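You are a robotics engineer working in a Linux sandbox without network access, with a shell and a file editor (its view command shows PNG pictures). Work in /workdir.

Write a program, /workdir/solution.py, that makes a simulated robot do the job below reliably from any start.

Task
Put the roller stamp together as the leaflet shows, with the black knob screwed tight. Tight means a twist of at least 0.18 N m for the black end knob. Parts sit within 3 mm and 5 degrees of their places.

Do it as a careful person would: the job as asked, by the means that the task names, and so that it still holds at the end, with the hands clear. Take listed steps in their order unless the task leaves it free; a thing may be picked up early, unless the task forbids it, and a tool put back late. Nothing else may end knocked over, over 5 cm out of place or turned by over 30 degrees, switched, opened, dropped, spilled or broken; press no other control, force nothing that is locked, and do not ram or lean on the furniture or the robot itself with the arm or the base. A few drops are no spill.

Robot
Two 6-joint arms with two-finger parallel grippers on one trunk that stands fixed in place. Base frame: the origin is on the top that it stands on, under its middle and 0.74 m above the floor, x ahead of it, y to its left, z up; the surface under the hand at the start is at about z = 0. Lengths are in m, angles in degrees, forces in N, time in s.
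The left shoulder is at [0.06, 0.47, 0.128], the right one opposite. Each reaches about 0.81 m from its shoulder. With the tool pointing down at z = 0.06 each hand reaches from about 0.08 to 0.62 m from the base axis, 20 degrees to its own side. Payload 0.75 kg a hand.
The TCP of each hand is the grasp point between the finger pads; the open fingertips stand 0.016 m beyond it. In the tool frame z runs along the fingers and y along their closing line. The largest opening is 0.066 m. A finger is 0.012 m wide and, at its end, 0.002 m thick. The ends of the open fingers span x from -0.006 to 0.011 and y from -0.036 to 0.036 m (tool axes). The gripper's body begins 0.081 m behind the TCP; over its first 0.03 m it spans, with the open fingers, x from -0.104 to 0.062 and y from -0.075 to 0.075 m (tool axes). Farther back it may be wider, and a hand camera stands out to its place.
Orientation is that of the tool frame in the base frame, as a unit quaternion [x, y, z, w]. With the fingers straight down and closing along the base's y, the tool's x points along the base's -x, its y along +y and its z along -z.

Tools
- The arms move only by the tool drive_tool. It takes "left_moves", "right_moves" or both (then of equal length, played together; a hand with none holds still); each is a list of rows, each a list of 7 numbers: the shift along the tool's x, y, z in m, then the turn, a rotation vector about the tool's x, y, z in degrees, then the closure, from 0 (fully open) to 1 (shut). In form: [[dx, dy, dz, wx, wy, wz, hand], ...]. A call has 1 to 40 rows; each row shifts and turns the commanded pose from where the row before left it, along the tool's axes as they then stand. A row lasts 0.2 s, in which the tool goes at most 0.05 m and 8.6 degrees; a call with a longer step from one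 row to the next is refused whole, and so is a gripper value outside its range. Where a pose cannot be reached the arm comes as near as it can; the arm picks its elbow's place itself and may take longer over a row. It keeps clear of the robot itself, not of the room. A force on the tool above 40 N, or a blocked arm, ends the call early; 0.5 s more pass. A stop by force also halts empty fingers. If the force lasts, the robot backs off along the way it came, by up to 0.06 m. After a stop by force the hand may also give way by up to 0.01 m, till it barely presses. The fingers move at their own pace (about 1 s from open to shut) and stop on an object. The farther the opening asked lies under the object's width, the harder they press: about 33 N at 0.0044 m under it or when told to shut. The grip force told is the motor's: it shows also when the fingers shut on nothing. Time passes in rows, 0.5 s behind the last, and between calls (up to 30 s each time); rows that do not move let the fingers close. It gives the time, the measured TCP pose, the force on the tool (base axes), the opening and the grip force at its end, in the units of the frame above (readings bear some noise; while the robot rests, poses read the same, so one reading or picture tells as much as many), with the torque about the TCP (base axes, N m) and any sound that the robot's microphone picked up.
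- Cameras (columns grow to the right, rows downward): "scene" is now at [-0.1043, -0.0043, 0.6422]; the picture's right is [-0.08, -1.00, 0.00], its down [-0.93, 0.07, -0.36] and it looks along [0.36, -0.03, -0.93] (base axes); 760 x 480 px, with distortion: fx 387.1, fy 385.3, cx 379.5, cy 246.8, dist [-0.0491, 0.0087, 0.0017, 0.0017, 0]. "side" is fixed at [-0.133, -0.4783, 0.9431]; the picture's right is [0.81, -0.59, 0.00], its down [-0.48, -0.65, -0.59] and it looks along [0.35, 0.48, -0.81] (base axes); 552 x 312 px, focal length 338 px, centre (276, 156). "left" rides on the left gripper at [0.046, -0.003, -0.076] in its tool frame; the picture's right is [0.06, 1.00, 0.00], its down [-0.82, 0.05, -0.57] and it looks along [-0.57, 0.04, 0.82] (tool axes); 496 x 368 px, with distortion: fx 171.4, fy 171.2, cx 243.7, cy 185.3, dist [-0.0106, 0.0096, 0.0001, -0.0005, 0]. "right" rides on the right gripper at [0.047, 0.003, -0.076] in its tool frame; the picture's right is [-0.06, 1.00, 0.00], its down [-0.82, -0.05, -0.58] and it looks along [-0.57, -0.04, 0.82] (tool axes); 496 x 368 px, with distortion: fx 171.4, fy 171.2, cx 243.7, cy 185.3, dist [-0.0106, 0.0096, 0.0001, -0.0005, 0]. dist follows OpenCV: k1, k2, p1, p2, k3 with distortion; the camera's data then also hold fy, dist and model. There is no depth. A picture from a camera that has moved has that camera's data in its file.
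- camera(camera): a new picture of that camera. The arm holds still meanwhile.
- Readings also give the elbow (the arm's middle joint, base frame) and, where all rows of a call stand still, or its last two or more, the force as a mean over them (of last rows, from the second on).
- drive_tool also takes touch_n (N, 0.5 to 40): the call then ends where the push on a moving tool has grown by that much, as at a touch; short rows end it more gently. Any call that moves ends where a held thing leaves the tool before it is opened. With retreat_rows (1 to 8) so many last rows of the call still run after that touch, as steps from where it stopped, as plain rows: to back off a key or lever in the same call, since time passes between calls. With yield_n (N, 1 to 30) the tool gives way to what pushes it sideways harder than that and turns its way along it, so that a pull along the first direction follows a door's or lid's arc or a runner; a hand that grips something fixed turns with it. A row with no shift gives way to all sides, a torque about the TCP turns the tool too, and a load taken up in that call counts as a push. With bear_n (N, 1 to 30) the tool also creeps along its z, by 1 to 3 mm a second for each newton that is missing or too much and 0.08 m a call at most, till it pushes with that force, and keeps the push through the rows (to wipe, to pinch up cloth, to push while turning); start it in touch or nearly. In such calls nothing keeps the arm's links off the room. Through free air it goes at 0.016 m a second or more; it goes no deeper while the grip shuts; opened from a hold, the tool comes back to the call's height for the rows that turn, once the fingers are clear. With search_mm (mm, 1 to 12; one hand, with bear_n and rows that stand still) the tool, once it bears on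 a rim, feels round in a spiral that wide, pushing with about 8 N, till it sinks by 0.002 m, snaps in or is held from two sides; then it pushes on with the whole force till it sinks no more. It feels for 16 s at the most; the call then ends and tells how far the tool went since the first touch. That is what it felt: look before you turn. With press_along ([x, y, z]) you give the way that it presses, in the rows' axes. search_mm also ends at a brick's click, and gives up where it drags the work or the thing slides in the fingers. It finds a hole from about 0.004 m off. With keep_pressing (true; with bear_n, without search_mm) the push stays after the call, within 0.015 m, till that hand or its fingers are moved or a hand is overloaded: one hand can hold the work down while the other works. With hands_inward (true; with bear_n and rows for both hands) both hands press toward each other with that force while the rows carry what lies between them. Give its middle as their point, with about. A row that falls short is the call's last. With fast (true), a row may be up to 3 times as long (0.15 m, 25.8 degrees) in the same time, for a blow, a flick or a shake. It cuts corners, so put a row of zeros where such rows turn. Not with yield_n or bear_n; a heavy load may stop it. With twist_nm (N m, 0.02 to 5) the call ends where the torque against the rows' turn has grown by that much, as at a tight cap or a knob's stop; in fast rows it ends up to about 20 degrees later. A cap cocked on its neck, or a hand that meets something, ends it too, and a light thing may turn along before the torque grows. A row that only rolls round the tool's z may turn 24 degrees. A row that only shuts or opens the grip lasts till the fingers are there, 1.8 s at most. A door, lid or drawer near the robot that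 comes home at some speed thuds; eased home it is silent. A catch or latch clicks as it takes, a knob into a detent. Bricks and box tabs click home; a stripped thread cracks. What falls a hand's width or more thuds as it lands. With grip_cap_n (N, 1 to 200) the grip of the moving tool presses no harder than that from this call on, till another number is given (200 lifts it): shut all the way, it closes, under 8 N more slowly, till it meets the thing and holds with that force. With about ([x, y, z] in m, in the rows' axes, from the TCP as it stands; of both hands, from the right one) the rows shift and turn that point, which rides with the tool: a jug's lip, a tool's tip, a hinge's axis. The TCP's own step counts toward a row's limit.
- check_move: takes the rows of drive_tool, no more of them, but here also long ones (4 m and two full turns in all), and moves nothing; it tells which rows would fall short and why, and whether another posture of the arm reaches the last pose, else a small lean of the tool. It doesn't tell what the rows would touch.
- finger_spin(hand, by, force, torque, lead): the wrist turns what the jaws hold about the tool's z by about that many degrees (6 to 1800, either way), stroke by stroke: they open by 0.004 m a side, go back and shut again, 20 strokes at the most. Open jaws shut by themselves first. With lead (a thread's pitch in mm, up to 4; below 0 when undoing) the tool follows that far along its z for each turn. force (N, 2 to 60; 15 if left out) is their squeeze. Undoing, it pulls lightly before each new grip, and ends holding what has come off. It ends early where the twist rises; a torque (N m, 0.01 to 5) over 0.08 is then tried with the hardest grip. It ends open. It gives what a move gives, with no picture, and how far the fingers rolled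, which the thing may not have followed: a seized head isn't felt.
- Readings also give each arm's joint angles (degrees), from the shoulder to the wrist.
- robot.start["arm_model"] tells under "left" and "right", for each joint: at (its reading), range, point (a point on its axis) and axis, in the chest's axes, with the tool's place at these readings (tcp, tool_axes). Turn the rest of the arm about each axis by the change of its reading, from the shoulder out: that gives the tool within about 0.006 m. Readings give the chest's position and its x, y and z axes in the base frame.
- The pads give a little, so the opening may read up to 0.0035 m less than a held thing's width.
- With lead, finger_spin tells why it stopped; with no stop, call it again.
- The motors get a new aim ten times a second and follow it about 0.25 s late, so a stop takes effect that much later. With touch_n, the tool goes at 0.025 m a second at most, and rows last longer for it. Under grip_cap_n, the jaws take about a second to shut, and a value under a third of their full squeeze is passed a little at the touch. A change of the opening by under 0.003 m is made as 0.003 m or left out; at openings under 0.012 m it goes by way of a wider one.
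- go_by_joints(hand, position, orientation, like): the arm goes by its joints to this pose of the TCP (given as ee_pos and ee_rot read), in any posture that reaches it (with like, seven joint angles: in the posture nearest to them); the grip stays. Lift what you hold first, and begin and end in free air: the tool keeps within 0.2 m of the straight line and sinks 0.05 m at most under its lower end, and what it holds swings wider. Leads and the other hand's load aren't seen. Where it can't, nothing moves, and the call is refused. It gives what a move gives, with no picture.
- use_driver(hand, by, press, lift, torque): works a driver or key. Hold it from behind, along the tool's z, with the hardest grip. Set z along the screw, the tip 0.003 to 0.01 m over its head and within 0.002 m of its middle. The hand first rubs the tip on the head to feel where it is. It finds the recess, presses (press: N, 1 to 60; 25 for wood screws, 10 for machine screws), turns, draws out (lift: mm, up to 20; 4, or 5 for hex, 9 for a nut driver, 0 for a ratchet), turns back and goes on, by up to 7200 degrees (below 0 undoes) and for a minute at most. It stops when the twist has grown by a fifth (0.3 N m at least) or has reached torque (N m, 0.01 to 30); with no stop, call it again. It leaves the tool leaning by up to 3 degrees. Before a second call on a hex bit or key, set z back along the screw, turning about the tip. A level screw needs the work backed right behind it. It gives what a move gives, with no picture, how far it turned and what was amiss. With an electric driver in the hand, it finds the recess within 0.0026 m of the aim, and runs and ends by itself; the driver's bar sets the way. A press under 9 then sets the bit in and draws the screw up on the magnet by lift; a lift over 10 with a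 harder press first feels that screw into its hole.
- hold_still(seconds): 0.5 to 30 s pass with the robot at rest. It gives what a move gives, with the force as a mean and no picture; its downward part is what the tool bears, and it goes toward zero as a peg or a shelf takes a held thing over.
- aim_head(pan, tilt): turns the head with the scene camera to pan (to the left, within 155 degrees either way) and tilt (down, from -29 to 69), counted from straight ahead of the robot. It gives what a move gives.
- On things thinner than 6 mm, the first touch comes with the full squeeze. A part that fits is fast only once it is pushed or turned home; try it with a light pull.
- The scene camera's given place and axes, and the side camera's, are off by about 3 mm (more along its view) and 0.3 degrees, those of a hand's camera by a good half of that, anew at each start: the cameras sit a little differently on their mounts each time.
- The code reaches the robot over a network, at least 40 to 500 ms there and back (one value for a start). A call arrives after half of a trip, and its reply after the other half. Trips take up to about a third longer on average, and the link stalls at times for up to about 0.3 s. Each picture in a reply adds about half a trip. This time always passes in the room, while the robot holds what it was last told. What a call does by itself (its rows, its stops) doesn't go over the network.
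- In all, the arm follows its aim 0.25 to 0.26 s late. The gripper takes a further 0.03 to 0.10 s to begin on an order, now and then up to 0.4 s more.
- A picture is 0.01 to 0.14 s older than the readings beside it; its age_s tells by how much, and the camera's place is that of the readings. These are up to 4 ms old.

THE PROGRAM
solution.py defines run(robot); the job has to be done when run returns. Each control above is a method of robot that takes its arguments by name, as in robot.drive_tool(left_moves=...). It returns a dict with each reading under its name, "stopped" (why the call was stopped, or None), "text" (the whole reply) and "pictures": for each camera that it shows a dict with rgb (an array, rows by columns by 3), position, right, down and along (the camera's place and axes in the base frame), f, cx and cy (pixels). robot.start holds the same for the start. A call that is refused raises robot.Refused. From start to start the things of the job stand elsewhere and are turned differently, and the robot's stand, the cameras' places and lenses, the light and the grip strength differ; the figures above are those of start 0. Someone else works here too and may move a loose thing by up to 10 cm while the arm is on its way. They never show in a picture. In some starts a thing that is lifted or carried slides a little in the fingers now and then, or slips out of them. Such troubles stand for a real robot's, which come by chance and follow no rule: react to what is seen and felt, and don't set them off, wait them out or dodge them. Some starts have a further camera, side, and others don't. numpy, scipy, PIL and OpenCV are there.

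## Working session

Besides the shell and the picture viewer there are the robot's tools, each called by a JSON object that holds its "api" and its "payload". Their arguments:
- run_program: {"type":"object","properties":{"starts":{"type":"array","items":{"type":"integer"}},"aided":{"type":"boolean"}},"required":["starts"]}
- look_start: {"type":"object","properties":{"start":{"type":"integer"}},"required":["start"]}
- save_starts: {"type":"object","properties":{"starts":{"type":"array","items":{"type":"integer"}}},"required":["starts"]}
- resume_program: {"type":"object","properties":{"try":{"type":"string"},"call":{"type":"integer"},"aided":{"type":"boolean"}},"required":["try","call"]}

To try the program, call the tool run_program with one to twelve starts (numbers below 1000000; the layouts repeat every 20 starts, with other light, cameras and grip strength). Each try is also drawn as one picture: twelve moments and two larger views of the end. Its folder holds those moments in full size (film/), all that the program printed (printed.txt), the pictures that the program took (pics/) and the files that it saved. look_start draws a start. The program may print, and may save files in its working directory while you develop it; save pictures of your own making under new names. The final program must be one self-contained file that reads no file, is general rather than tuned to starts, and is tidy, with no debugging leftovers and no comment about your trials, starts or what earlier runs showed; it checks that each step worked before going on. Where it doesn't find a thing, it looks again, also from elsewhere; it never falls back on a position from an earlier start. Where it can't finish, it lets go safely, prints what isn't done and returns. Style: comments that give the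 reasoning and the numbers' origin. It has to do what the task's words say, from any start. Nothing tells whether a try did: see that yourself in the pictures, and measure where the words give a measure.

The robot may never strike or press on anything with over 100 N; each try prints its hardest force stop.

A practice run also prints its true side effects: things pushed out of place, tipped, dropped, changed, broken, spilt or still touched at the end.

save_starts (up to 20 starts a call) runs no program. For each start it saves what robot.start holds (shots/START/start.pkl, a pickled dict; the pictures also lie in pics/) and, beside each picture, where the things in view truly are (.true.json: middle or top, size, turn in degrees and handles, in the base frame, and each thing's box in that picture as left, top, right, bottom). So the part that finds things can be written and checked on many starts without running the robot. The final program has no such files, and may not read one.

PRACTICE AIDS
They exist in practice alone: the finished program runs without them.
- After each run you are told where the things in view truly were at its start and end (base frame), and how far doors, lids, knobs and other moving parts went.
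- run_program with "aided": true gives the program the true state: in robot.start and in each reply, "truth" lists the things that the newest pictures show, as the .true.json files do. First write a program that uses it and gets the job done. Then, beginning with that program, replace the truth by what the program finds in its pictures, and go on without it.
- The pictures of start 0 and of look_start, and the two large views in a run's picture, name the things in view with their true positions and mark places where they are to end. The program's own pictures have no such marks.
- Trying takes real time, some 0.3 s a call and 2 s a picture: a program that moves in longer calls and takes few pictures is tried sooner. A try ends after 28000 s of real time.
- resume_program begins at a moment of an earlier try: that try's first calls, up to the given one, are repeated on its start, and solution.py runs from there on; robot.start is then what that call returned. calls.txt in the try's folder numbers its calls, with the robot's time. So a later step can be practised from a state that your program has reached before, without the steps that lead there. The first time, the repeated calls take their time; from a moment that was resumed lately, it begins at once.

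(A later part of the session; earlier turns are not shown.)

```bash
cd /workdir && cat src/c_arm.py src/d_things.py
```

```text
# ---------------------------------------------------------------- the arm

OPEN = 66 * MM                  # the largest opening
TIP = 16.3 * MM                 # the fingertips' ends along the tool's z
PAD = 3 * MM                    # the middle of a fingertip along the tool's x


def finger_lines(width, side):
    """Three straight edges of a finger that its camera sees, as pairs of ends in the tool frame."""
    ends = np.array([[[-20.0, 5.1, -35.0], [-2.7, 0.3, 13.0]],
                     [[0.0, 0.0, 16.3], [5.5, 0.0, 16.3]],
                     [[8.3, 5.5, 13.0], [13.7, 15.2, -12.0]]]) * MM
    return (ends + Y * width / 2) * [1, side, 1]


def fingers_shape(width):
    def outline(eye):
        pieces = []
        for side in (1, -1):
            for (start, end), count in zip(finger_lines(width, side), (25, 10, 20)):
                points = np.linspace(start, end, count)
                pieces.append((points, unit(np.cross((start - end) * side, eye - points))))
        return joined(*pieces)
    return Shape(outline, BLACK)


def hand_points(width):
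    """Points all over the hand in the tool frame: the tapered fingers, then rail, bracket, camera and wrist."""
    points = [(x, side * (y + width / MM / 2), TIP / MM - depth)
              for depth in (0, 4, 9, 15, 22, 30, 40, 52, 66) for side in (1, -1)
              for x in np.linspace(-2 - 0.37 * depth, 8 + 0.25 * depth, 3) for y in (0.1 * depth, 3 + 0.42 * depth)]
    points += [(x, side * y, z) for side in (1, -1)
               for x, y, z in ((22, 75, -81), (-22, 75, -81), (22, 75, -111), (-22, 75, -111), (0, 0, -81), (22, 35, -81),
                               (-22, 35, -81), (-104, 38, -83), (-104, 0, -83), (-120, 38, -125), (-120, 0, -125),
                               (-65, 38, -105), (62, 12, -80), (48, 12, -72), (40, 40, -200), (-40, 40, -200))]
    return np.array(points) * MM


class Arm:
    """One arm. Poses here are true ones: the motors' readings corrected by what the hand's camera has shown."""

    JOINTS = [0, 1, 3, 4, 5, 6]         # the third of the seven readings is a dummy

    def __init__(self, robot, side):
        self.robot, self.side = robot, side
        start = robot.start
        model = start["arm_model"][side]
        chest = pose(np.array(start["chest axes"]).T, start["chest position"])
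        self.zero = np.array(model["at"])[self.JOINTS] * DEG
        self.limits = np.array(model["range"])[self.JOINTS].T * DEG
        self.points = apply(chest, np.array(model["point"])[self.JOINTS])
        self.axes = unit(np.array(model["axis"])[self.JOINTS] @ chest[:3, :3].T)
        self.rest = chest @ pose(Rotation.from_matrix(np.array(model["tool_axes"]).T).as_matrix(), model["tcp"])
        self.base = self.points[0] * [1, 1, 0]
        self.offset, self.sag = np.zeros(6), np.zeros(6)
        # A joint comes to rest off its command by a bias that depends on the posture, plus the play that
        # friction leaves against its last direction. A Kalman filter per joint keeps track of the two.
        self.trail = np.c_[np.zeros(6), [0.27, 0.45, 0.38, 0.12, 0.07, 0.26]] * DEG
        self.doubt = np.tile(np.diag([0.5, 0.12]) * DEG, (6, 1, 1)) ** 2
        self.closure = 0.0
        self.mount = None               # the camera's pose in the tool frame
        self.boards = None              # where this arm finds the boards
        self.load = None                # the thing in the hand, and its pose in the tool frame
        self.grip = None
        self.read(start)
        self.command = self.joints
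        self.told_mount = inv(self.chain(self.joints)[0]) @ View(start["pictures"][side]).pose

    def chain(self, joints):
        """The tool's pose at these joint angles, and its Jacobian."""
        rotation, place, axes, points = np.eye(3), np.zeros(3), [], []
        for axis, point, angle in zip(self.axes, self.points, joints - self.zero):
            axes.append(rotation @ axis)
            points.append(rotation @ point + place)
            rotation = rotation @ turn(axis * angle)
            place = points[-1] - rotation @ point
        tool = pose(rotation, place) @ self.rest
        return tool, np.c_[np.cross(axes, tool[:3, 3] - np.array(points)), axes].T

    def true_pose(self, joints):
        """Each joint is off by a constant, and bends with the lever that gravity has on it."""
        return self.chain(joints + self.offset + self.sag * self.chain(joints)[1][2])

    def read(self, reply):
        """Takes in a reply. The joints read to 0.1 degrees only, so the finer TCP reading sharpens them."""
        self.reply = reply
        note_sound(reply)  # dev
        self.width = reply[self.side + "_gripper_width"]
        joints = np.array(reply[self.side + "_joint angles"])[self.JOINTS] * DEG
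        told = pose(Rotation.from_quat(reply[self.side + "_ee_rot"]).as_matrix(), reply[self.side + "_ee_pos"])
        tool, jacobian = self.chain(joints)
        trust = np.repeat([10.0, 0.7], 3)
        self.joints = joints + np.linalg.lstsq(np.vstack([jacobian * trust[:, None], np.eye(6)]),
                                               np.r_[gap(tool, told) * trust, np.zeros(6)], rcond=None)[0]

    @property
    def pose(self):
        return self.true_pose(self.joints)[0]

    def solve(self, goal, joints=None):
        """Joint angles for a pose, elbow up and a little inside the joints' ranges, or None."""
        if joints is None:
            joints = self.zero.copy()
            joints[0] += wrapped(heading(goal[:3, 3] - 0.2 * goal[:3, 2] - self.base)
                                 - heading(self.rest[:3, 3] - self.base)) * self.axes[0, 2]
            tool = self.chain(joints)[0]
            joints[5] += turn_vector(tool[:3, :3].T @ turn_onto(goal[:3, 2], tool[:3, 2]) @ goal[:3, :3])[2]
        for _ in range(25):
            tool, jacobian = self.true_pose(joints)
            error = gap(tool, goal)
            if np.abs(error).max() < 2e-5:
                joints = wrapped(joints)
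                inside = np.all(joints > self.limits[0] + 2 * DEG) and np.all(joints < self.limits[1] - 2 * DEG)
                return joints if inside else None
            step = np.linalg.solve(jacobian.T @ jacobian + 1e-5 * np.eye(6), jacobian.T @ error)
            joints = joints + step / max(1, np.abs(step).max() / 0.4)
        return None

    def drive(self, rows, **options):
        """Sends rows of six numbers, with the present closure."""
        rows = [[float(value) for value in (*row, self.closure)] for row in rows]
        for first in range(0, len(rows), 40):
            self.read(self.robot.drive_tool(**{self.side + "_moves": rows[first:first + 40]}, **options))
            if self.reply["stopped"]:
                break
        return self.reply["stopped"]

    def path(self, first, goal, stride):
        """Joint angles along a straight way to the goal, or None if it's out of reach."""
        start, last = self.true_pose(first)[0][:3, 3], self.solve(goal)
        if last is None:
            return None
        count = int(max(norm(goal[:3, 3] - start) / stride, np.abs(last - first).max() / (6 * DEG))) + 1
        stations = []
        for share in np.linspace(0, 1, count + 1)[1:]:
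            # The orientation follows the joints' own way, so the wrist never turns through its stop.
            between = first + share * (last - first)
            joints = self.solve(pose(self.true_pose(between)[0][:3, :3], start + share * (goal[:3, 3] - start)), between)
            stations.append(between if joints is None else joints)
        return stations

    def move(self, goal, stride=30 * MM, free=True):
        """One straight move, with each joint's command led by what it will trail. Tells whether it was stopped.

        Only moves that are known to end in free air teach the filter: it would take a contact for a bias.
        """
        first, rows = self.joints, []
        stations = self.path(first, goal, stride)
        if stations is None:
            raise Trouble(f"the {self.side} hand can't reach {np.round(goal[:3, 3], 3)}")
        bias, play = self.trail[:, 0], np.maximum(self.trail[:, 1], 0.03 * DEG)
        lead = np.clip((self.command - first - bias) / play, -1, 1)
        for before, joints in zip([first] + stations, stations):
            lead = np.clip(lead + (joints - before) / (0.04 * DEG), -1, 1)
            command = joints + bias + lead * play
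            step = inv(self.chain(self.command)[0]) @ self.chain(command)[0]
            self.command = command
            spin = turn_vector(step[:3, :3])
            parts = int(max(norm(step[:3, 3]) / (49 * MM), norm(spin) / (8.5 * DEG))) + 1
            rows += [[*(turn(-spin * i / parts) @ step[:3, 3] / parts), *(spin / parts / DEG)] for i in range(parts)]
        stopped = self.drive(rows)
        LOG.append(dict(side=self.side, first=first, last=stations[-1], q=self.joints, cmd=self.command, centre=bias.copy(), play=play, lead=lead * play, free=free, err=gap(goal, self.pose), n=len(rows), F=self.reply[self.side + "_ft_force"], M=self.reply[self.side + "_torque"], t=self.reply["time"]))  # dev
        self.doubt += np.diag([0.1 * DEG + 0.015 * np.abs(self.joints - first).max(), 0.01 * DEG]) ** 2
        if stopped:
            self.lose_track()
        elif free:
            slopes = np.c_[np.ones(6), lead]
            shared = np.einsum("jab,jb->ja", self.doubt, slopes)
            gain = shared / ((slopes * shared).sum(1, keepdims=True) + (0.15 * DEG) ** 2)
            self.trail += gain * (stations[-1] - self.joints)[:, None]
            self.doubt -= gain[:, :, None] * shared[:, None, :]
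        return stopped

    def lose_track(self):
        """For calls that leave the command where they please."""
        self.command = self.joints + self.trail[:, 0]
        self.doubt[:, 0, 0] += DEG ** 2

    def go(self, goal, within=2 * MM, stride=30 * MM):
        """Moves in free air until the tool is that near to the goal; in height, where it's softest, twice that."""
        for _ in range(6):
            stopped = self.move(goal, stride)
            if stopped:
                raise Trouble(f"the {self.side} hand was stopped: {stopped}")
            if self.is_at(goal, within):
                break

    def is_at(self, goal, within):
        return norm(gap(goal, self.pose) * [1, 1, 0.5, 0.04, 0.04, 0.04]) < within

    def roll(self, angle, **options):
        """Turns the last joint alone, which leaves the others where friction holds them. Tells whether it was stopped."""
        count = int(abs(angle) / (15 * DEG)) + 1
        stopped = self.drive([[0, 0, 0, 0, 0, angle / count / DEG]] * count + [np.zeros(6)] * 2, **options)
        self.command = self.command + [0, 0, 0, 0, 0, angle]
        if stopped:
            self.lose_track()
        return stopped

    def set_fingers(self, width):
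        self.closure = float(np.clip(1 - width / OPEN, 0, 1))
        self.drive([np.zeros(6)] * 2)

    def look(self):
        """A picture of the hand's camera, at its true pose and with the fingers marked as covering it."""
        reply = self.robot.camera(camera=self.side)
        note_truth(reply)  # dev
        view = View(reply["pictures"][self.side])
        # The arm creeps a little even at rest; the camera's told pose says where it has got to.
        tool, jacobian = self.chain(self.joints)
        self.joints = self.joints + np.linalg.solve(jacobian, gap(tool, view.pose @ inv(self.told_mount)))
        if self.mount is None:
            # The camera sits a millimetre or two off its told place; the fingers in its picture show how.
            view.pose = self.told_mount
            fingers = Fit([view], fingers_shape(self.width), np.eye(4), [2 * MM] * 3 + [0.2 * DEG] * 3,
                          (12, 8, 5, 3, 2, 1.5))
            self.mount = inv(fingers.pose) @ view.pose
        view.pose, view.joints, view.tool = self.pose @ self.mount, self.joints, self.pose
        for side in (1, -1):
            root = np.array([[-25, 8, -50], [25, 20, -35], [30, 30, -40], [0, 60, -60]]) * MM + Y * self.width / 2
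            tip = np.array([[7.7, 0, 16.3]]) * MM + Y * self.width / 2
            corners = np.vstack([finger_lines(self.width, side).reshape(-1, 3), np.vstack([root, tip]) * [1, side, 1]])
            view.paint(view.covered, apply(self.pose, corners), 3)
        return view

    def calibrate(self, sightings, boards):
        """Fits the joints' offsets and sag, and the boards' places, to edges of the boards seen from many postures.

        A sighting holds the joints, a board's index, points on that board and the planes through the camera's
        eye on which they were seen (normals in camera axes).
        """
        spread = np.r_[[1 * DEG] * 3, [3 * DEG] * 3, [0.7 * DEG] * 6, np.tile([2.5 * MM, 2.5 * MM, 0.5 * DEG], len(boards))]

        def residuals(scaled):
            values = scaled * spread
            self.offset, self.sag = values[:6], values[6:12]
            placed = [moved(board, np.r_[x, y, 0, 0, 0, yaw]) for board, (x, y, yaw) in zip(boards, values[12:].reshape(-1, 3))]
            self.boards = placed
            misses = [(unit(apply(inv(self.true_pose(joints)[0] @ self.mount) @ placed[index], points)) * normals).sum(1)
                      for joints, index, points, normals in sightings]
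            return np.r_[np.concatenate(misses) / (0.3 * DEG), scaled]

        best = least_squares(residuals, np.zeros(len(spread)), loss="soft_l1", max_nfev=12)
        return np.median(np.abs(residuals(best.x)[:-len(spread)])) * 0.3 * DEG


class Trouble(Exception):
    """A step didn't work."""


class Blocked(Trouble):
    """A part can't be seen or got at, perhaps because another one is in the way."""


# ---------------------------------------------------------------- the things (sizes in mm, measured in pictures)

# The body's frame: origin on the table under the axle, x from the block toward the axle.
BLOCK = Prism(-112.3, -34.0, 18.2, (8.3, 4.7), 0, 56.8, bevel=1.0, pitch=2.0)
TONGUE = Prism(-60, 18, 18, (2, 17), 0, 4, pitch=3.0)
AXLE = cylinder(5.5, 4, 57)
STUD = cylinder(3, 57, 72)
PIN = cylinder(2.2, 57, 63.7, x=-57.0)
STACK = cylinder(24, 4, 57)             # the room that the wheels take up

BOARD = Prism(-90, 90, 90, (0.01, 0.01), 0, 9, pitch=10.0)
FELT_SQUARE = Prism(-86, 86, 86, (0.01, 0.01), 0, 9, pitch=5.0)
BOARD_SHAPE = Shape(lambda eye: FELT_SQUARE.edges(eye, TOP), FELT)
RIB = Prism(32, 77, 4, (0.01, 0.01), 9, 17, pitch=4.0)      # one board has two, 32 mm to either side of its middle

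# What the hands have to keep off, with a margin.
TABLE = Prism(-1000, 1000, 1000, (1, 1), -100, 0, pitch=500)
POST = cylinder(65, 0, 700)
ARM_BASE = cylinder(110, 0, 200)
LEAFLET = Prism(-20, 200, 230, (1, 1), -100, 330, pitch=50)
LEAFLET_LEAN = 26 * DEG
# The other hand, in its tool frame: fingers, rail, camera with bracket, and wrist.
HAND = [Prism(-20, 20, 45, (1, 1), -81, 16, pitch=50), Prism(-22, 22, 75, (1, 1), -111, -81, pitch=50),
        Prism(-120, 62, 38, (1, 1), -125, -72, pitch=50), cylinder(57, -300, -111)]


def clearances(points, obstacles):
    """For sets of points, the least distance of each set from each obstacle (a solid and its pose)."""
    return np.stack([solid.distance(apply(inv(placed), points)).min(-1) for solid, placed in obstacles], -1)


class Thing(Shape):
    """A loose thing. Its frame's z is its axis and solids give its bulk.

    The fingers close along its y on a width, at the point waist, with their ends past it by one of the
    reaches: the first if there is room, since a deep grip leaves most for the thing to slide.
    """

    def __init__(self, name, outline, material, solids, width, reaches, waist=(0, 0, 0), is_round=True):
        super().__init__(outline, material)
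        self.name, self.solids, self.is_round = name, solids, is_round
        self.width, self.reaches, self.waist = width * MM, np.array(reaches) * MM, np.array(waist) * MM
        self.corners = np.vstack([solid.corners for solid in solids])
        self.half_height = self.corners[:, 2].max()
        self.reversible = len(solids) == 1
        self.pose, self.was_held = None, False
        self.seat = None                # where it belongs in the body's frame
        self.gates = []                 # the ends of the shafts that it has to pass on the way there: (z, x)


def either_face(outline):
    """Extends an outline of a top face to a thing that looks the same from below."""
    def mirrored(eye):
        mirror = np.array([1, 1, 1 if eye[2] > 0 else -1])
        return tuple(column * mirror for column in outline(eye * mirror))
    return mirrored


def make_body():
    def outline(eye):
        return joined(clear_of(BLOCK.edges(eye, ("far", "flanks")), eye, TONGUE), hollow(PIN.edges(eye, ("far",))))
    return Thing("body", outline, RED, [BLOCK, TONGUE, AXLE, STUD], 36.4, (10, 7, 4), (-62, 0, 44), is_round=False)


def make_ring(name, material, radius, thickness, edges):
    rim, bore = (cylinder(r, -thickness / 2, thickness / 2) for r in (radius, 6.2))
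    outline = either_face(lambda eye: joined(rim.edges(eye, edges), hollow(bore.edges(eye, TOP))))
    return Thing(name, outline, material, [rim], 2 * radius, thickness / 2 - np.array([1.2, 2.2, 3.5]))


def make_wheel(colour, material):
    """Only its top face counts: the stamps stand out over the lower rim."""
    return make_ring(colour + " wheel", material, 22.9, 12, TOP)


def make_spacer(which):
    return make_ring(which + " spacer", WHITE, 14.1, 8, TOP + ("foot",))


def make_plate():
    slab = Prism(-44, 44, 15.9, (1, 1), -2.5, 2.5, bevel=0.8)
    holes = [cylinder(3.6, -2.5, 2.1, x) for x in (-28.7, 28.7)]
    outline = either_face(lambda eye: joined(slab.edges(eye, ("far",)), *(hollow(hole.edges(eye, TOP)) for hole in holes)))
    return Thing("side plate", outline, RED, [slab], 31.8, (5, 3.5, 2, 1, 0.3), is_round=False)


def make_knob():
    disc, hub, bore = cylinder(12.9, -2.2, 8), cylinder(7.4, -8, -2.2), cylinder(3.0, -8, 8)
    mouth = either_face(lambda eye: hollow(bore.edges(eye, TOP)))

    def outline(eye):
        return joined(clear_of(disc.edges(eye, SILHOUETTE), eye, hub), clear_of(hub.edges(eye, SILHOUETTE), eye, disc), mouth(eye))
    return Thing("knob", outline, GLOSSY_BLACK, [disc, hub], 25.8, (7.5, 5.2, 3), (0, 0, 2.9))


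# ---------------------------------------------------------------- finding things from above

CELL = 1.5 * MM
GRID = np.stack(np.meshgrid(np.arange(-0.06, 0.62, CELL), np.arange(-0.62, 0.62, CELL), [0.0], indexing="ij"), -1)[:, :, 0]


def cells(points):
    """(column, row) in the grid under these points."""
    return (np.asarray(points)[..., 1::-1] - GRID[0, 0, 1::-1]) / CELL


def around(place, radius):
    return norm(GRID[..., :2] - place[:2], axis=-1) < radius


def from_above(view, height):
    """The picture laid onto the grid at that height, and where it has anything to show."""
    pixels = view.pixels(GRID + Z * height)
    return view.colours(pixels), view.shows(pixels)


def stencil(outline_points):
    """A kernel that takes the mean over a convex outline round the origin."""
    size = int(np.abs(outline_points[:, :2]).max() / CELL) + 8
    hull = cv2.convexHull(np.round((outline_points[:, 1::-1] / CELL + size) * 16).astype(np.int32))
    return cv2.fillConvexPoly(np.zeros((2 * size + 1,) * 2, np.float32), hull, 1.0, shift=4)


def blob_score(likeness, mask, border=0.5):
    """How fully the material fills the mask at each place, less a share of how much of it lies just outside."""
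    outside = cv2.dilate(mask, np.ones((11, 11))) - cv2.dilate(mask, np.ones((5, 5)))
    return cv2.filter2D(likeness.astype(np.float32), -1, mask / mask.sum() - border * outside / outside.sum())


def peaks(score, least, count, apart):
    """The best places of a score map, as (row, column)."""
    score, found = score.copy(), []
    while len(found) < count and score.max() > least:
        row, column = np.unravel_index(np.argmax(score), score.shape)
        found.append((row, column))
        cv2.circle(score, (int(column), int(row)), int(apart / CELL), 0, -1)
    return found


def find_boards(view):
    """The two felt-covered boards, the left one first."""
    rgb, seen = from_above(view, BOARD.top)
    felt = (cv2.blur(FELT(cv2.blur(rgb, (3, 3))) * (rgb.max(-1) > 0.25) * seen, (3, 3)) > 0.5).astype(np.uint8)
    _, labels, stats, _ = cv2.connectedComponentsWithStats(felt)
    boards = []
    for label in 1 + np.argsort(-stats[1:, cv2.CC_STAT_AREA])[:4]:
        centre, size, angle = cv2.minAreaRect((GRID[labels == label][:, :2] / MM).astype(np.float32))
        if 150 < min(size) and max(size) < 200:
            guess = upright(np.r_[centre, 0] * MM, wrapped(4 * angle * DEG) / 4)
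            boards.append(Fit([view], BOARD_SHAPE, guess, [10 * MM, 10 * MM, 0.1 * MM, 1e-3, 1e-3, 5 * DEG], (5, 3, 2, 1.5)).pose)
    return sorted(boards[:2], key=lambda board: -board[1, 3])


def find_ribs(view, boards):
    """The board that has the ribs and their two poses on it: the side of a board that shows most bare wood there."""
    crest = np.linspace(36 * MM, 73 * MM, 20)[:, None] * X + RIB.top * Z
    sides = [(index, [upright((0, 0, 0), quarter * 90 * DEG) @ shift(Y * y * MM) for y in (32, -32)])
             for index in range(len(boards)) for quarter in range(4)]
    return max(sides, key=lambda side: WOOD(view.colours(view.pixels([apply(boards[side[0]] @ rib, crest) for rib in side[1]]))).sum())


def find_leaflet(view):
    """The middle of the leaflet's foot, with x pointing under the leaflet.

    Its bottom row has a red drawing larger than any real part; the foot is the long edge from shadow
    to white a few centimetres in front of that.
    """
    rgb, seen = from_above(view, 0.0)
    _, _, stats, centres = cv2.connectedComponentsWithStats(((RED(rgb) > 0.5) & seen & (GRID[..., 0] > 0.28)).astype(np.uint8))
    wide = [i for i in range(1, len(stats)) if stats[i, cv2.CC_STAT_WIDTH] * CELL > 0.14 and stats[i, cv2.CC_STAT_AREA] * CELL ** 2 > 0.006]
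    if not wide:
        return None
    drawing = GRID[tuple(np.round(centres[wide[0]][::-1]).astype(int))]
    rise = np.clip(ndimage.gaussian_filter(rgb.min(-1), 1.5, order=(1, 0)), -0.02, 0.02)
    feet = [upright(drawing, yaw * DEG) @ shift([-ahead, 0.1, 0])
            for yaw in np.arange(-15, 15.1, 1.0) for ahead in np.arange(0.05, 0.10, CELL)]
    line = np.linspace(-0.19, 0.19, 100)[:, None] * Y
    return max(feet, key=lambda foot: ndimage.map_coordinates(rise, cells(apply(foot, line)).T[::-1], order=1).sum())


def find_body(view, body, fitted, ground):
    """The upright body's pose: its silhouette is tried on the red patches, turned every way.

    Once wheels hide the tongue, it is their colours that tell the front from the back.
    """
    height = 30 * MM
    rgb, seen = from_above(view, height)
    red, wheels = RED(rgb) * seen * ground, np.max([material(rgb) for material in (TEAL, YELLOW, PINK)], axis=0) * seen
    pieces = [(BLOCK.corners, 1.0), (TONGUE.corners, 1.0)]
    pieces += [(apply(part.seat, part.corners), 1.0 if part.material is RED else 2.0) for part in fitted]
    best, found = 0.55, None
    for row, column in peaks(cv2.GaussianBlur(red.astype(np.float32), (0, 0), 12), 0.3, 2, 50 * MM):
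        window = np.s_[max(row - 90, 0):row + 90, max(column - 90, 0):column + 90]
        for yaw in np.arange(0, 360, 6) * DEG:
            trial = upright(GRID[row, column], yaw) @ shift(X * 60 * MM)
            mask = np.zeros((201, 201), np.float32)
            for corners, label in sorted(pieces, key=lambda piece: -norm(apply(trial, piece[0].mean(0)) - view.eye)):
                rays = apply(trial, corners) - view.eye
                shadow = view.eye + rays * (height - view.eye[2]) / rays[:, 2:]
                hull = cv2.convexHull(np.round((cells(shadow) - [column, row] + 100) * 16).astype(np.int32))
                cv2.fillConvexPoly(mask, hull, label, shift=4)
            score = blob_score(red[window], np.float32(mask == 1))
            if (mask == 2).any():
                score += 0.4 * blob_score(wheels[window], np.float32(mask == 2), 0)
            if score.max() > best:
                at = np.unravel_index(np.argmax(score), score.shape)
                best, found = score.max(), shift(GRID[window][at] - GRID[row, column]) @ trial
    say("   find body", round(float(best), 2), None if found is None else (found[:2, 3] / MM, heading(found[:3, 0]) / DEG))  # dev
    if found is None:
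        return None
    return Fit([view], body, found, [4 * MM, 4 * MM, 0.1 * MM, 1e-3, 1e-3, 4 * DEG], (3, 2, 1.5)).pose


def find_part(view, part, ground):
    """Places on that ground where the part seems to lie, the likeliest first."""
    height = 17 * MM
    rgb, seen = from_above(view, height)
    rim, yaws = part.solids[0].corners, np.zeros(1) if part.is_round else np.arange(0, 180, 7.5) * DEG
    if part.material is WHITE:
        # A white ring hardly stands out from the table, but its dark hole with white all round does.
        pale = rgb.min(-1) * GREY(rgb)
        ring = [np.roll(pale, np.round(10 * MM / CELL * np.array([np.cos(a), np.sin(a)])).astype(int), (0, 1))
                for a in np.arange(12) * 30 * DEG]
        scores = [2 * (np.sort(ring, axis=0)[1:6].mean(0) - cv2.blur(rgb.max(-1), (3, 3))) + 0.25]
    else:
        likeness = part.material(rgb) * seen
        scores = [blob_score(likeness, stencil(0.9 * rim @ turn(Z * yaw).T), 0.8) for yaw in yaws]
    best = np.max(scores, axis=0) * seen * ground
    found = peaks(best, 0.4, 3, 0.9 * np.ptp(rim[:, 0]))
    say("   find", part.name, [(round(float(best[at]), 2), (GRID[at][:2] / MM).round().tolist()) for at in found])  # dev
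    return [upright(GRID[at] + Z * (height - part.half_height / 2), yaws[np.argmax([score[at] for score in scores])]) for at in found]


def measure(views, part, guess, supports):
    """The best fit of a part that lies near the guess: flat, tilted over an edge, on its side or upside down.

    From above, the knob looks much the same either way up, so a fit also has to rest on one of the supports.
    """
    def merit(fit):
        hover = abs(clearances(apply(fit.pose, part.corners), supports).min())
        return fit.score - 0.08 * ramp(hover, 2 * MM, 6 * MM)

    tilts = [(0, 1), (25, 6), (55, 6), (90, 8), (180, 1)] if part.is_round else [(0, 1), (18, 6)]
    yaw = turn(Z * heading(guess[:3, 0]))
    starts = [guess[:3, :3]] + [turn(turn(Z * way) @ X * tilt * DEG) @ yaw
                                for tilt, count in tilts for way in np.arange(count) * 2 * np.pi / count]
    spread = [8 * MM] * 3 + [25 * DEG] * 3
    fit = max((Fit(views, part, pose(start, apply(guess, part.waist)) @ shift(-part.waist), spread) for start in starts), key=merit)
    if part.reversible and fit.pose[2, 2] < 0:
        fit.pose = fit.pose @ pose(turn(X * np.pi))
    if part.is_round:
        # With the frame's y level, a grip across it takes a tilted part at equal heights.
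        axis = fit.pose[:3, 2]
        fit.pose[:3, :3] = turn(Z * heading(axis)) @ turn(Y * angle_between(axis, Z))
    return fit
```

```bash
cd /workdir && sed -n 1,450p src/e_job.py
```

```text
# ---------------------------------------------------------------- the job

TRAVEL_HEIGHT = 0.115           # of the TCP: a part in the fingers then clears the stud by 2 cm
SURE = 0.25                     # share of an outline that has to show as edges for a fit to count
STEEPEST = 50 * DEG             # lean of the hand at which its camera comes down to the height of its fingertips
TIGHT = 0.18                    # N m, from the task
PITCH = 1 * MM                  # of the stud's M6 thread
STROKE = 120 * DEG              # a roll of the wrist that keeps the camera's bracket away from the other hand
CIRCLE = np.arange(0, 360, 15) * DEG


def spread_out(poses, points):
    """The points as they lie at each of the poses."""
    poses = np.asarray(poses)
    return points @ poses[:, :3, :3].transpose(0, 2, 1) + poses[:, None, :3, 3]


def crowding(room, scale):
    """A cost for each candidate that rises steeply as it comes near to obstacles; infinite in touch."""
    return np.where(room.min(-1) > 0, np.exp(-np.maximum(room, 0) / scale).sum(-1), np.inf)


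def tilt_of(tool):
    return angle_between(tool[:3, 2], -Z)


def slant_of(grip):
    """How far a held part's axis is from the fingers' direction."""
    return angle_between(grip[:3, 2], -Z)


class Job:
    def __init__(self, robot):
        self.robot = robot
        self.left, self.right = self.arms = Arm(robot, "left"), Arm(robot, "right")
        self.body, self.plate, self.knob = make_body(), make_plate(), make_knob()
        # The leaflet's order, from the bottom up.
        rings = [make_wheel("teal", TEAL), make_spacer("first"), make_wheel("yellow", YELLOW), make_spacer("second"),
                 make_wheel("pink", PINK)]
        height = TONGUE.top
        for ring in rings:
            ring.seat = shift(Z * (height + ring.half_height))
            ring.gates = [(STUD.top, 0.0), (AXLE.top, 0.0)]
            height += 2 * ring.half_height
        self.plate.seat = shift([-28.6 * MM, 0, AXLE.top + self.plate.half_height])
        self.knob.seat = shift(Z * (AXLE.top + 2 * self.plate.half_height + self.knob.half_height))
        self.plate.gates = [(STUD.top, 0.0), (PIN.top, PIN.middle[0])]
        self.loose, self.fitted = rings + [self.plate, self.knob], []
        self.laid_aside = []
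        self.twist = 0.0                # that the knob has been seen to take
        self.boards = self.ribs = self.leaflet = None

    # ------------------------------------------------------------ getting about

    def other(self, arm):
        return self.arms[1 - self.arms.index(arm)]

    def supports(self, arm):
        """What parts can lie on, as pairs of a solid and its pose."""
        found = [(TABLE, np.eye(4))]
        if self.ribs is not None:
            found += [(BOARD, board) for board in arm.boards] + [(RIB, arm.boards[self.ribs[0]] @ rib) for rib in self.ribs[1]]
        return found

    def obstacles(self, arm, without=()):
        """Everything known, as pairs of a solid and its pose."""
        found = self.supports(arm) + [(POST, np.eye(4))] + [(ARM_BASE, shift(each.base)) for each in self.arms]
        if self.leaflet is not None:
            found.append((LEAFLET, self.leaflet @ pose(turn(Y * LEAFLET_LEAN))))
        found += [(solid, self.other(arm).pose) for solid in HAND]
        without = (*without, arm.load)
        placed = [(thing, thing.pose) for thing in [self.body] + self.loose if thing.pose is not None]
        placed += [(part, self.body.pose @ part.seat) for part in self.fitted if self.body not in without]
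        return found + [(solid, where) for thing, where in placed if thing not in without for solid in thing.solids]

    @staticmethod
    def bulk(arm):
        """Points all over the hand and what it holds, in the tool frame."""
        points = hand_points(arm.width)
        return points if arm.load is None else np.vstack([points, apply(arm.grip, arm.load.corners[::3])])

    def room_along(self, arm, joints, waypoints, points, obstacles):
        """The points' least clearance from each obstacle on a way through the waypoints; -1 if there is no such way."""
        stations = [joints]
        for waypoint in waypoints:
            leg = arm.path(stations[-1], waypoint, 15 * MM)
            if leg is None:
                return -1.0
            stations += leg
        return clearances(spread_out([arm.true_pose(joints)[0] for joints in stations[1:]], points), obstacles).min(0)

    def routes(self, arm, goal):
        """Ways to the goal, the short ones first: up, across and down, if need be by a place where the hand can turn."""
        start = arm.pose
        if norm(start[:2, 3] - goal[:2, 3]) < 0.06:
            yield [goal]
        places = [np.array([x, y * np.sign(arm.base[1])]) for x in (0.2, 0.23, 0.28) for y in (-0.06, 0.04, 0.14, 0.24)]
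        places.sort(key=lambda place: norm(place - start[:2, 3]) + norm(place - goal[:2, 3]))
        # The body stays low if it can, so that it would land on its foot if it slipped.
        for height in (start[2, 3] if arm.load is self.body else TRAVEL_HEIGHT) + np.array([0, 0.02, 0.05, 0.08]):
            up, over = (shift(Z * max(height - end[2, 3], 0)) @ end for end in (start, goal))
            yield [up, over, goal]
            for place in places:
                yield [up, pose(start[:3, :3], [*place, height]), pose(goal[:3, :3], [*place, height]), over, goal]

    def travel(self, arm, goal, within=2 * MM):
        points, obstacles = self.bulk(arm), self.obstacles(arm)
        # The ends are given, so a way can't be expected to have more room than they do.
        ends = clearances(spread_out([arm.pose, goal], points), obstacles).min(0)
        wanted = np.minimum(12 * MM, np.minimum(ends / 2, ends - 2 * MM))
        for route in self.routes(arm, goal):
            if np.all(self.room_along(arm, arm.joints, route, points, obstacles) > wanted):
                for waypoint, following in zip(route, route[1:]):
                    if norm(gap(waypoint, following)) > MM and norm(gap(arm.pose, waypoint)) > 3 * MM:
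                        arm.go(waypoint, 8 * MM, stride=45 * MM)
                return arm.go(goal, within)
        raise Trouble(f"the {arm.side} hand has no free way to {np.round(goal[:3, 3], 3)}")

    def park(self, arm):
        """Ahead of its own shoulder, where the arm hides nothing and is out of the other's way."""
        goal = pose(pointing_down(np.pi), arm.base + [0.3, 0, 0.22])
        if norm(gap(arm.pose, goal)[:3]) > 30 * MM:
            self.travel(arm, goal, 10 * MM)

    def choose(self, arm, tools, costs, turning=0.05, onward=None):
        """The index of the cheapest tool pose that the arm can reach, with a small price on the wrist's turning.

        onward may give for each pose a second one that the arm has to get to from there.
        """
        best, lowest = None, np.inf
        for index in np.argsort(costs)[:300]:
            if costs[index] >= lowest:
                break
            stations = [arm.joints] + [arm.solve(each[index]) for each in (tools, onward or tools)]
            if all(joints is not None for joints in stations) and arm.solve(shift(Z * 40 * MM) @ tools[index], stations[1]) is not None:
                cost = costs[index] + turning * np.abs(np.diff(stations, axis=0))[:, 3:].sum()
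                if cost < lowest:
                    best, lowest = index, cost
        if best is None:
            raise Blocked(f"the {arm.side} hand finds no room near {np.round(tools[0][:3, 3], 3)}")
        return best

    def look(self, arm):
        return arm.look() if arm.load is None else self.measure_grip(arm)

    def look_at(self, arm, target, distance, earlier=(), sides=CIRCLE):
        """A hand camera's picture of the target, from a direction some 35 degrees off those of the earlier views."""
        # The free part of the picture is ahead of the fingers: round 10 degrees off the tool's axis, or 0 with a load.
        sight = turn(Y * (-10 * DEG if arm.load is None else 0)) @ Z
        tools = [pose(pointing_down(side, lean * DEG), target) @ shift(-distance * sight - [0.046, 0, -0.076])
                 for side in sides for lean in (0, -15, 20)]
        costs = crowding(clearances(spread_out(tools, self.bulk(arm)), self.obstacles(arm)) - 8 * MM, 8 * MM)
        for i, tool in enumerate(tools):
            apart = min([angle_between(tool[:3, :3] @ sight, target - view.eye) for view in earlier], default=np.pi)
            costs[i] += 0.5 * tilt_of(tool) + 3 * max(35 * DEG - apart, 0)
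        self.travel(arm, tools[self.choose(arm, tools, costs, 0.1)], 5 * MM)
        return self.look(arm)

    # ------------------------------------------------------------ finding things

    def overviews(self):
        """Pictures of the head's camera with the arms parked: straight ahead first, then turned a little."""
        for arm in self.arms:
            self.park(arm)
        for pan, tilt in ((0, 66), (15, 60), (-15, 60)):
            self.robot.aim_head(pan=pan, tilt=tilt)
            reply = self.robot.camera(camera="scene")
            note_truth(reply)  # dev
            yield View(reply["pictures"]["scene"])

    def ground(self):
        """Where loose things can lie: on or near the boards or between them, but not in the robot or the leaflet."""
        middle = shift((self.boards[0][:3, 3] + self.boards[1][:3, 3]) / 2)
        ground = np.any([BOARD.distance(apply(inv(place), GRID)) < 0.15 for place in (*self.boards, middle)], axis=0)
        ground &= ~around(np.zeros(3), 0.06) & ~around(self.left.base, 0.11) & ~around(self.right.base, 0.11)
        behind, aside, _ = np.moveaxis(apply(inv(self.leaflet), GRID), -1, 0)
        return ground & ((behind < -10 * MM) | (np.abs(aside) > 0.22 + 0.25 * behind))

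    def hide_body(self, view):
        for solid in (BLOCK, TONGUE, STUD, STACK if self.fitted else AXLE):
            view.paint(view.covered, apply(self.body.pose, solid.corners), 2)
        return view

    def is_over_seat(self, part, within):
        return part.pose is not None and norm(gap(self.body.pose @ part.seat, part.pose)[:2]) < within

    def is_on(self, part):
        """Whether a part's pose is that of a fitted one.

        The knob only has to be on the stud. A plate that missed the pin would lie on its end, 7 degrees aslant.
        """
        if not self.is_over_seat(part, 7 * MM):
            return False
        lift, slant = part.pose[2, 3] - part.seat[2, 3], angle_between(part.pose[:3, 2], Z)
        return lift > -5 * MM if part is self.knob else lift < 3.5 * MM and slant < (4 if part is self.plate else 10) * DEG

    def survey(self):
        """Rough places of everything."""
        for view in self.overviews():
            boards, leaflet = find_boards(view), find_leaflet(view)
            if len(boards) == 2 and leaflet is not None:
                self.boards = self.left.boards = self.right.boards = boards
                self.leaflet, self.ribs = leaflet, find_ribs(view, boards)
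                if self.update(view):
                    return
        raise Trouble("the boards, the leaflet or the body aren't to be seen")

    def update(self, view):
        """Takes the rough places of the body and the loose parts from an overview. Tells whether it shows the body."""
        ground = self.ground()
        body = find_body(view, self.body, self.fitted, ground)
        if body is None:
            return False
        self.body.pose = body
        self.hide_body(view)
        for i, part in enumerate(self.loose):
            places = find_part(view, part, ground)[sum(other.material is part.material for other in self.loose[:i]):]
            # What was left on the body can't be told from it at this distance.
            if not self.is_over_seat(part, 20 * MM):
                part.pose = places[0] if places else None
        return True

    def calibrate(self, arm):
        """Shows the boards to the hand's camera from the postures that it will work in, and fits the arm to them."""
        own = self.arms.index(arm)
        centre, inward = self.boards[own][:3, 3], -np.sign(arm.base[1])
        middle = np.array([0.2, 0.0, 0.0])
        # (where, camera's heading mirrored for the left arm, lean): first the own board from high above.
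        tour = [(centre + Z * 0.17, 180, 0), (centre + Z * 0.17, 230, 0), (centre + Z * 0.17, 280, 0),
                (centre + Z * 0.11, 100, 0), (centre + Z * 0.11, 160, 20), (centre + Z * 0.11, 230, -20),
                (middle + Z * 0.14, 270, 0), (middle + Z * 0.14, 180, 0), (middle + Z * 0.12, 90, 0)]
        sightings = []
        for stop, (place, side, lean) in enumerate(tour):
            try:
                self.travel(arm, pose(pointing_down(inward * side * DEG, lean * DEG), place), 10 * MM)
            except Trouble as trouble:
                say("   tour", stop, trouble)  # dev
                continue
            view = arm.look()
            rough = len(sightings) < 3
            for index in [own] if rough else [0, 1]:
                spread, reaches = ((20 * MM, 4 * DEG), (25, 18, 12, 8, 5, 3, 2, 1.5)) if rough else ((5 * MM, DEG), (8, 5, 3, 2, 1.5))
                fit = Fit([view], BOARD_SHAPE, arm.boards[index], np.repeat(spread, 3), reaches)
                if fit.score > 0.18 and fit.count > 25:
                    points, across, _, offsets, strength = match_edges(view, BOARD_SHAPE, fit.pose, 1.5)
                    good = np.flatnonzero((strength > 0.25) & (np.abs(offsets) < 0.7))[::2]
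                    sightings.append((view.joints, index, apply(inv(fit.pose), points[good]), unit(across[good]) @ view.pose[:3, :3]))
                say("   board", stop, index, round(fit.score, 2), fit.count, mmdeg(gap(arm.boards[index], fit.pose)))  # dev
            if sightings:
                miss = arm.calibrate(sightings, self.boards)
        say("calibrated", arm.side, len(sightings), round(miss / DEG, 3), arm.offset / DEG, arm.sag / DEG)  # dev
        if len(sightings) < 5 or miss > 0.2 * DEG:
            raise Trouble(f"the {arm.side} hand's camera doesn't see the boards well enough")
        self.park(arm)

    def guesses(self, arm, part):
        """Places to try for a part: where it was, what the head's camera shows, the stud, what the hand's camera shows."""
        if part.pose is not None:
            yield part.pose
        ground = self.ground() & around(arm.base, 0.62)
        view = next(self.overviews())
        self.update(view)
        yield from find_part(view, part, ground)
        if part is self.loose[0] and part.was_held:
            yield self.body.pose @ shift([part.seat[0, 3], 0, AXLE.top + 3 * MM + part.half_height])
        views = []
        for _ in range(3):
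            views.append(self.hide_body(self.look_at(arm, arm.boards[self.arms.index(arm)][:3, 3], 0.22, views)))
            yield from find_part(views[-1], part, ground)[:2]

    def sight(self, arm, part, guess):
        """Two close pictures of a part near the guess and its pose in them, or None if it isn't there."""
        views = [self.look_at(arm, guess[:3, 3], 0.135)]
        places = find_part(views[0], part, around(guess[:3, 3], 25 * MM))
        fit = max((measure(views, part, place, self.supports(arm)) for place in [guess] + places[:1]), key=lambda fit: fit.score)
        show("first", views[0], part, fit)  # dev
        if fit.score > 0.8 * SURE:
            views.append(self.look_at(arm, fit.pose[:3, 3], 0.125, views))
            fit = measure(views, part, fit.pose, self.supports(arm))
            show("second", views[1], part, fit)  # dev
            if fit.score > SURE:
                return views, fit.pose

    def locate(self, arm, part):
        """Measures the part's pose, and its neighbours', and returns the pictures.

        Where the fingers would find no room, the search goes on: it may be a look-alike, or have a twin.
        """
        crowded = []
        for guess in self.guesses(arm, part):
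            if any(norm(gap(guess, place)[:2]) < 15 * MM for place in crowded):
                continue
            try:
                sighting = self.sight(arm, part, guess)
            except Trouble as trouble:
                say("   guess", trouble)  # dev
                continue
            if sighting is None:
                continue
            views, part.pose = sighting
            for other in self.loose:
                if other is not part and other.pose is not None and norm(gap(other.pose, part.pose)[:3]) < 0.1:
                    near = measure(views, other, other.pose, self.supports(arm))
                    show("neighbour", views[1], other, near)  # dev
                    if norm(gap(near.pose, part.pose)[:3]) < 5 * MM:
                        other.pose = crowded[0] if crowded else None        # the twins have changed roles
                    elif near.score > SURE:
                        other.pose = near.pose
            with contextlib.suppress(Blocked):
                if self.is_on(part) or self.plan_grip(arm, part):
                    return views
            crowded.append(part.pose)
        part.pose = crowded[0] if crowded else None
        raise Blocked(f"the {part.name} " + ("can't be got at" if crowded else "isn't to be found"))

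    # ------------------------------------------------------------ handling parts

    def plan_grip(self, arm, part, destination=None):
        """The part's pose in the tool frame and the opening for the roomiest grip, as square to the part as can be."""
        options = []
        for side in CIRCLE if part.is_round else (0, np.pi):
            for lean in np.arange(-150, 151, 7.5) * DEG:
                if tilt_of(part.pose @ pose(pointing_down(side, lean))) > STEEPEST:
                    continue
                for rank, reach in enumerate(part.reaches):
                    grip = shift([PAD, 0, TIP - reach]) @ inv(pose(pointing_down(side, lean), part.waist))
                    options.append((grip, 0.25 * rank + 2 * abs(lean) + 0.5 * (lean != 0)))
        tools = [part.pose @ inv(grip) for grip, _ in options]
        onward = None if destination is None else [destination @ inv(grip) for grip, _ in options] * 2
        obstacles, costs, openings = self.obstacles(arm), [], part.width + np.array([13, 7]) * MM
        for opening in openings:
            costs += list(crowding(clearances(spread_out(tools, hand_points(opening)), obstacles), 2.5 * MM)
                          + [cost for _, cost in options])
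        best = self.choose(arm, tools * 2, np.array(costs), onward=onward)
        say("   grip: cost %.2f" % costs[best], "tilt %.0f" % (tilt_of(tools[best % len(tools)]) / DEG), "open", openings[best // len(tools)], "in hand %.0f" % (angle_between(options[best % len(tools)][0][:3, 2], -Z) / DEG))  # dev
        return options[best % len(tools)][0], openings[best // len(tools)]

    def holds(self, arm, part):
        """The opening reads up to 3.5 mm under a held width."""
        return -5 * MM < arm.width - part.width < 2 * MM

    def measure_grip(self, arm):
        """Fits the held part's pose in the tool frame. Returns the picture with the part marked as covering it."""
        part, view = arm.load, arm.look()
        own = copy.copy(view)
        own.pose = arm.mount
        shape = Shape(part.outline, part.material, in_hand=True)
        # The pads centre and square the part along their closing line; it can slide and pivot between them.
        spread = [3 * MM, 0.5 * MM, 2 * MM, 3 * DEG, 10 * DEG, 2 * DEG]
        fit = max((Fit([own], shape, arm.grip, spread, start=moved(arm.grip, np.r_[0, 0, 0, 0, pivot * DEG, 0]))
                   for pivot in (0, -20, 20)), key=lambda fit: fit.score)
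        if part is self.knob:
            # Seen from the side and this close, its hub shows which way up it really is.
            flipped = Fit([own], shape, fit.pose @ shift(part.waist) @ pose(turn(Y * np.pi)) @ shift(-part.waist), spread)
            say("   flipped %.2f" % flipped.score)  # dev
            fit = flipped if flipped.score > fit.score + 0.05 else fit
        show("held", own, shape, fit, arm.grip)  # dev
        if not self.holds(arm, part) or fit.score < 0.7 * SURE:
            raise Trouble(f"the {part.name} doesn't sit in the fingers")
        arm.grip = fit.pose
        for solid in part.solids:
            view.paint(view.covered, apply(view.tool @ arm.grip, solid.corners), 3)
        return view

    def pick(self, arm, part, views, destination=None):
        """Grips and lifts a thing that has just been measured in these views."""
        grip, opening = self.plan_grip(arm, part, destination)
        arm.set_fingers(opening)
        self.travel(arm, part.pose @ inv(grip) @ shift(Z * -28 * MM))
        spread = [3 * MM] * 3 + ([0.3 * DEG] * 2 + [3 * DEG] if part is self.body else [5 * DEG] * 3)
        # Look again on the way in and just before closing: the part may have been moved meanwhile.
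        for back in (12 * MM, 0.0, 0.0):
            views.append(arm.look())
            fit = Fit(views[-3:], part, part.pose, spread, (5, 3, 2, 1.5))
            still = Fit(views[-1:], part, fit.pose, [MM] * 3 + [2 * DEG] * 3, (2, 1.5))
            show("approach", views[-1], part, fit, part.pose, still.score)  # dev
            if still.score < 0.7 * SURE:
                raise Trouble(f"the {part.name} is no longer where it was")
            part.pose = fit.pose
            goal = part.pose @ inv(grip) @ shift(Z * -back)
            if not arm.is_at(goal, 0.8 * MM):
                arm.go(goal, 0.8 * MM, stride=8 * MM)
        arm.set_fingers(0)
        say("   closed: width %.1f force %.1f" % (arm.width / MM, arm.reply[arm.side + "_gripper_force"]))  # dev
        if not self.holds(arm, part):
            raise Trouble(f"the fingers missed the {part.name}")
        arm.load, arm.grip, part.was_held = part, grip, True
        rise = 25 * MM
        if part is not self.body and self.is_over_seat(part, 20 * MM):
            rise = max(rise, STUD.top + 15 * MM - part.pose[2, 3])
        arm.go(shift(Z * rise) @ arm.pose, 5 * MM, stride=8 * MM)
        self.measure_grip(arm)

    def let_go(self, arm, rise=25 * MM):
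        """Opens a little and draws the fingers back."""
        if arm.load is not None:
            arm.load.pose = arm.pose @ arm.grip
        if arm.closure == 1:
            arm.set_fingers(min(max(arm.width + 10 * MM, 35 * MM), OPEN))
        arm.load = None
        arm.move(arm.pose @ shift(Z * -rise), 10 * MM, free=False)

    def set_down(self, arm, where):
        """Lowers the load to that pose, and 2 mm more so that it's sure to rest there, and lets go."""
        self.travel(arm, shift(Z * 25 * MM) @ where @ inv(arm.grip), 5 * MM)
        with contextlib.suppress(Trouble):      # what sits askew beyond measuring has to be put down all the same
            self.measure_grip(arm)
        tool = pose(arm.pose[:3, :3], where[:3, 3] - arm.pose[:3, :3] @ arm.grip[:3, 3])
        tool[2, 3] += apply(where, arm.load.corners)[:, 2].min() - apply(tool @ arm.grip, arm.load.corners)[:, 2].min()
        arm.go(shift(Z * 5 * MM) @ tool, 2 * MM, 8 * MM)
        arm.move(shift(Z * -2 * MM) @ tool, 3 * MM, free=False)
        self.let_go(arm)

    def lay_down(self, arm):
        """Lays the load on a free patch of felt: upright if the hand can lean that far, else on its side, else as it is.

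        Let go within 28 degrees of upright, even the knob falls back onto its hub; it would take 39 to tip it.
        """
        part, board = arm.load, arm.boards[self.arms.index(arm)]
        slant = np.arctan2(arm.grip[0, 2], -arm.grip[2, 2])
        rests = [(quarters * np.sign(slant) * 90 * DEG + miss, 3 * quarters + 4 * abs(miss))
                 for quarters in range(3) for miss in np.arange(-28, 29, 7) * DEG]
        rests = sorted((rest for rest in rests if abs(slant - rest[0]) <= STEEPEST), key=lambda rest: rest[1])
        options = []
        for rest, cost in rests[:9]:
            for side in CIRCLE[::2]:
                turned = pose(pointing_down(side, slant - rest) @ arm.grip[:3, :3])
                height = BOARD.top - apply(turned, part.corners)[:, 2].min()
                options += [(shift(apply(board, [x, y, 0]) + Z * height) @ turned, cost)
                            for x in np.linspace(-0.05, 0.05, 5) for y in np.linspace(-0.05, 0.05, 5)]
        places = [place for place, _ in options]
        tools, obstacles = [place @ inv(arm.grip) for place in places], self.obstacles(arm)
        costs = crowding(clearances(spread_out(tools, hand_points(part.width + 8 * MM)), obstacles), 2.5 * MM)
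        # The next grip needs room all round, and a part that hangs over the board's edge would tip.
        beside = [each for each in obstacles if each[0] not in (TABLE, BOARD)]
        costs += crowding(clearances(spread_out(places, part.corners[::5]), beside) - 4 * MM, 12 * MM)
        costs += [cost + 10 * norm(place[:2, 3] - board[:2, 3]) * (1 if part.is_round else 2) for place, cost in options]
        self.set_down(arm, places[self.choose(arm, tools, costs)])

    # ------------------------------------------------------------ the workplace

    def body_is_handy(self):
        """Both hands have to reach the axle, with room round it, and the left one the block from behind."""
        x, y, _ = self.body.pose[:3, 3]
        return 0.17 < x < 0.25 and -0.08 < y < 0.04 and angle_between(self.body.pose[:3, 0], -Y) < 28 * DEG

    def bring_body(self, away_from=None):
        """Stands the body in the clear between the boards, with its block to the left; or just well away from a part."""
```

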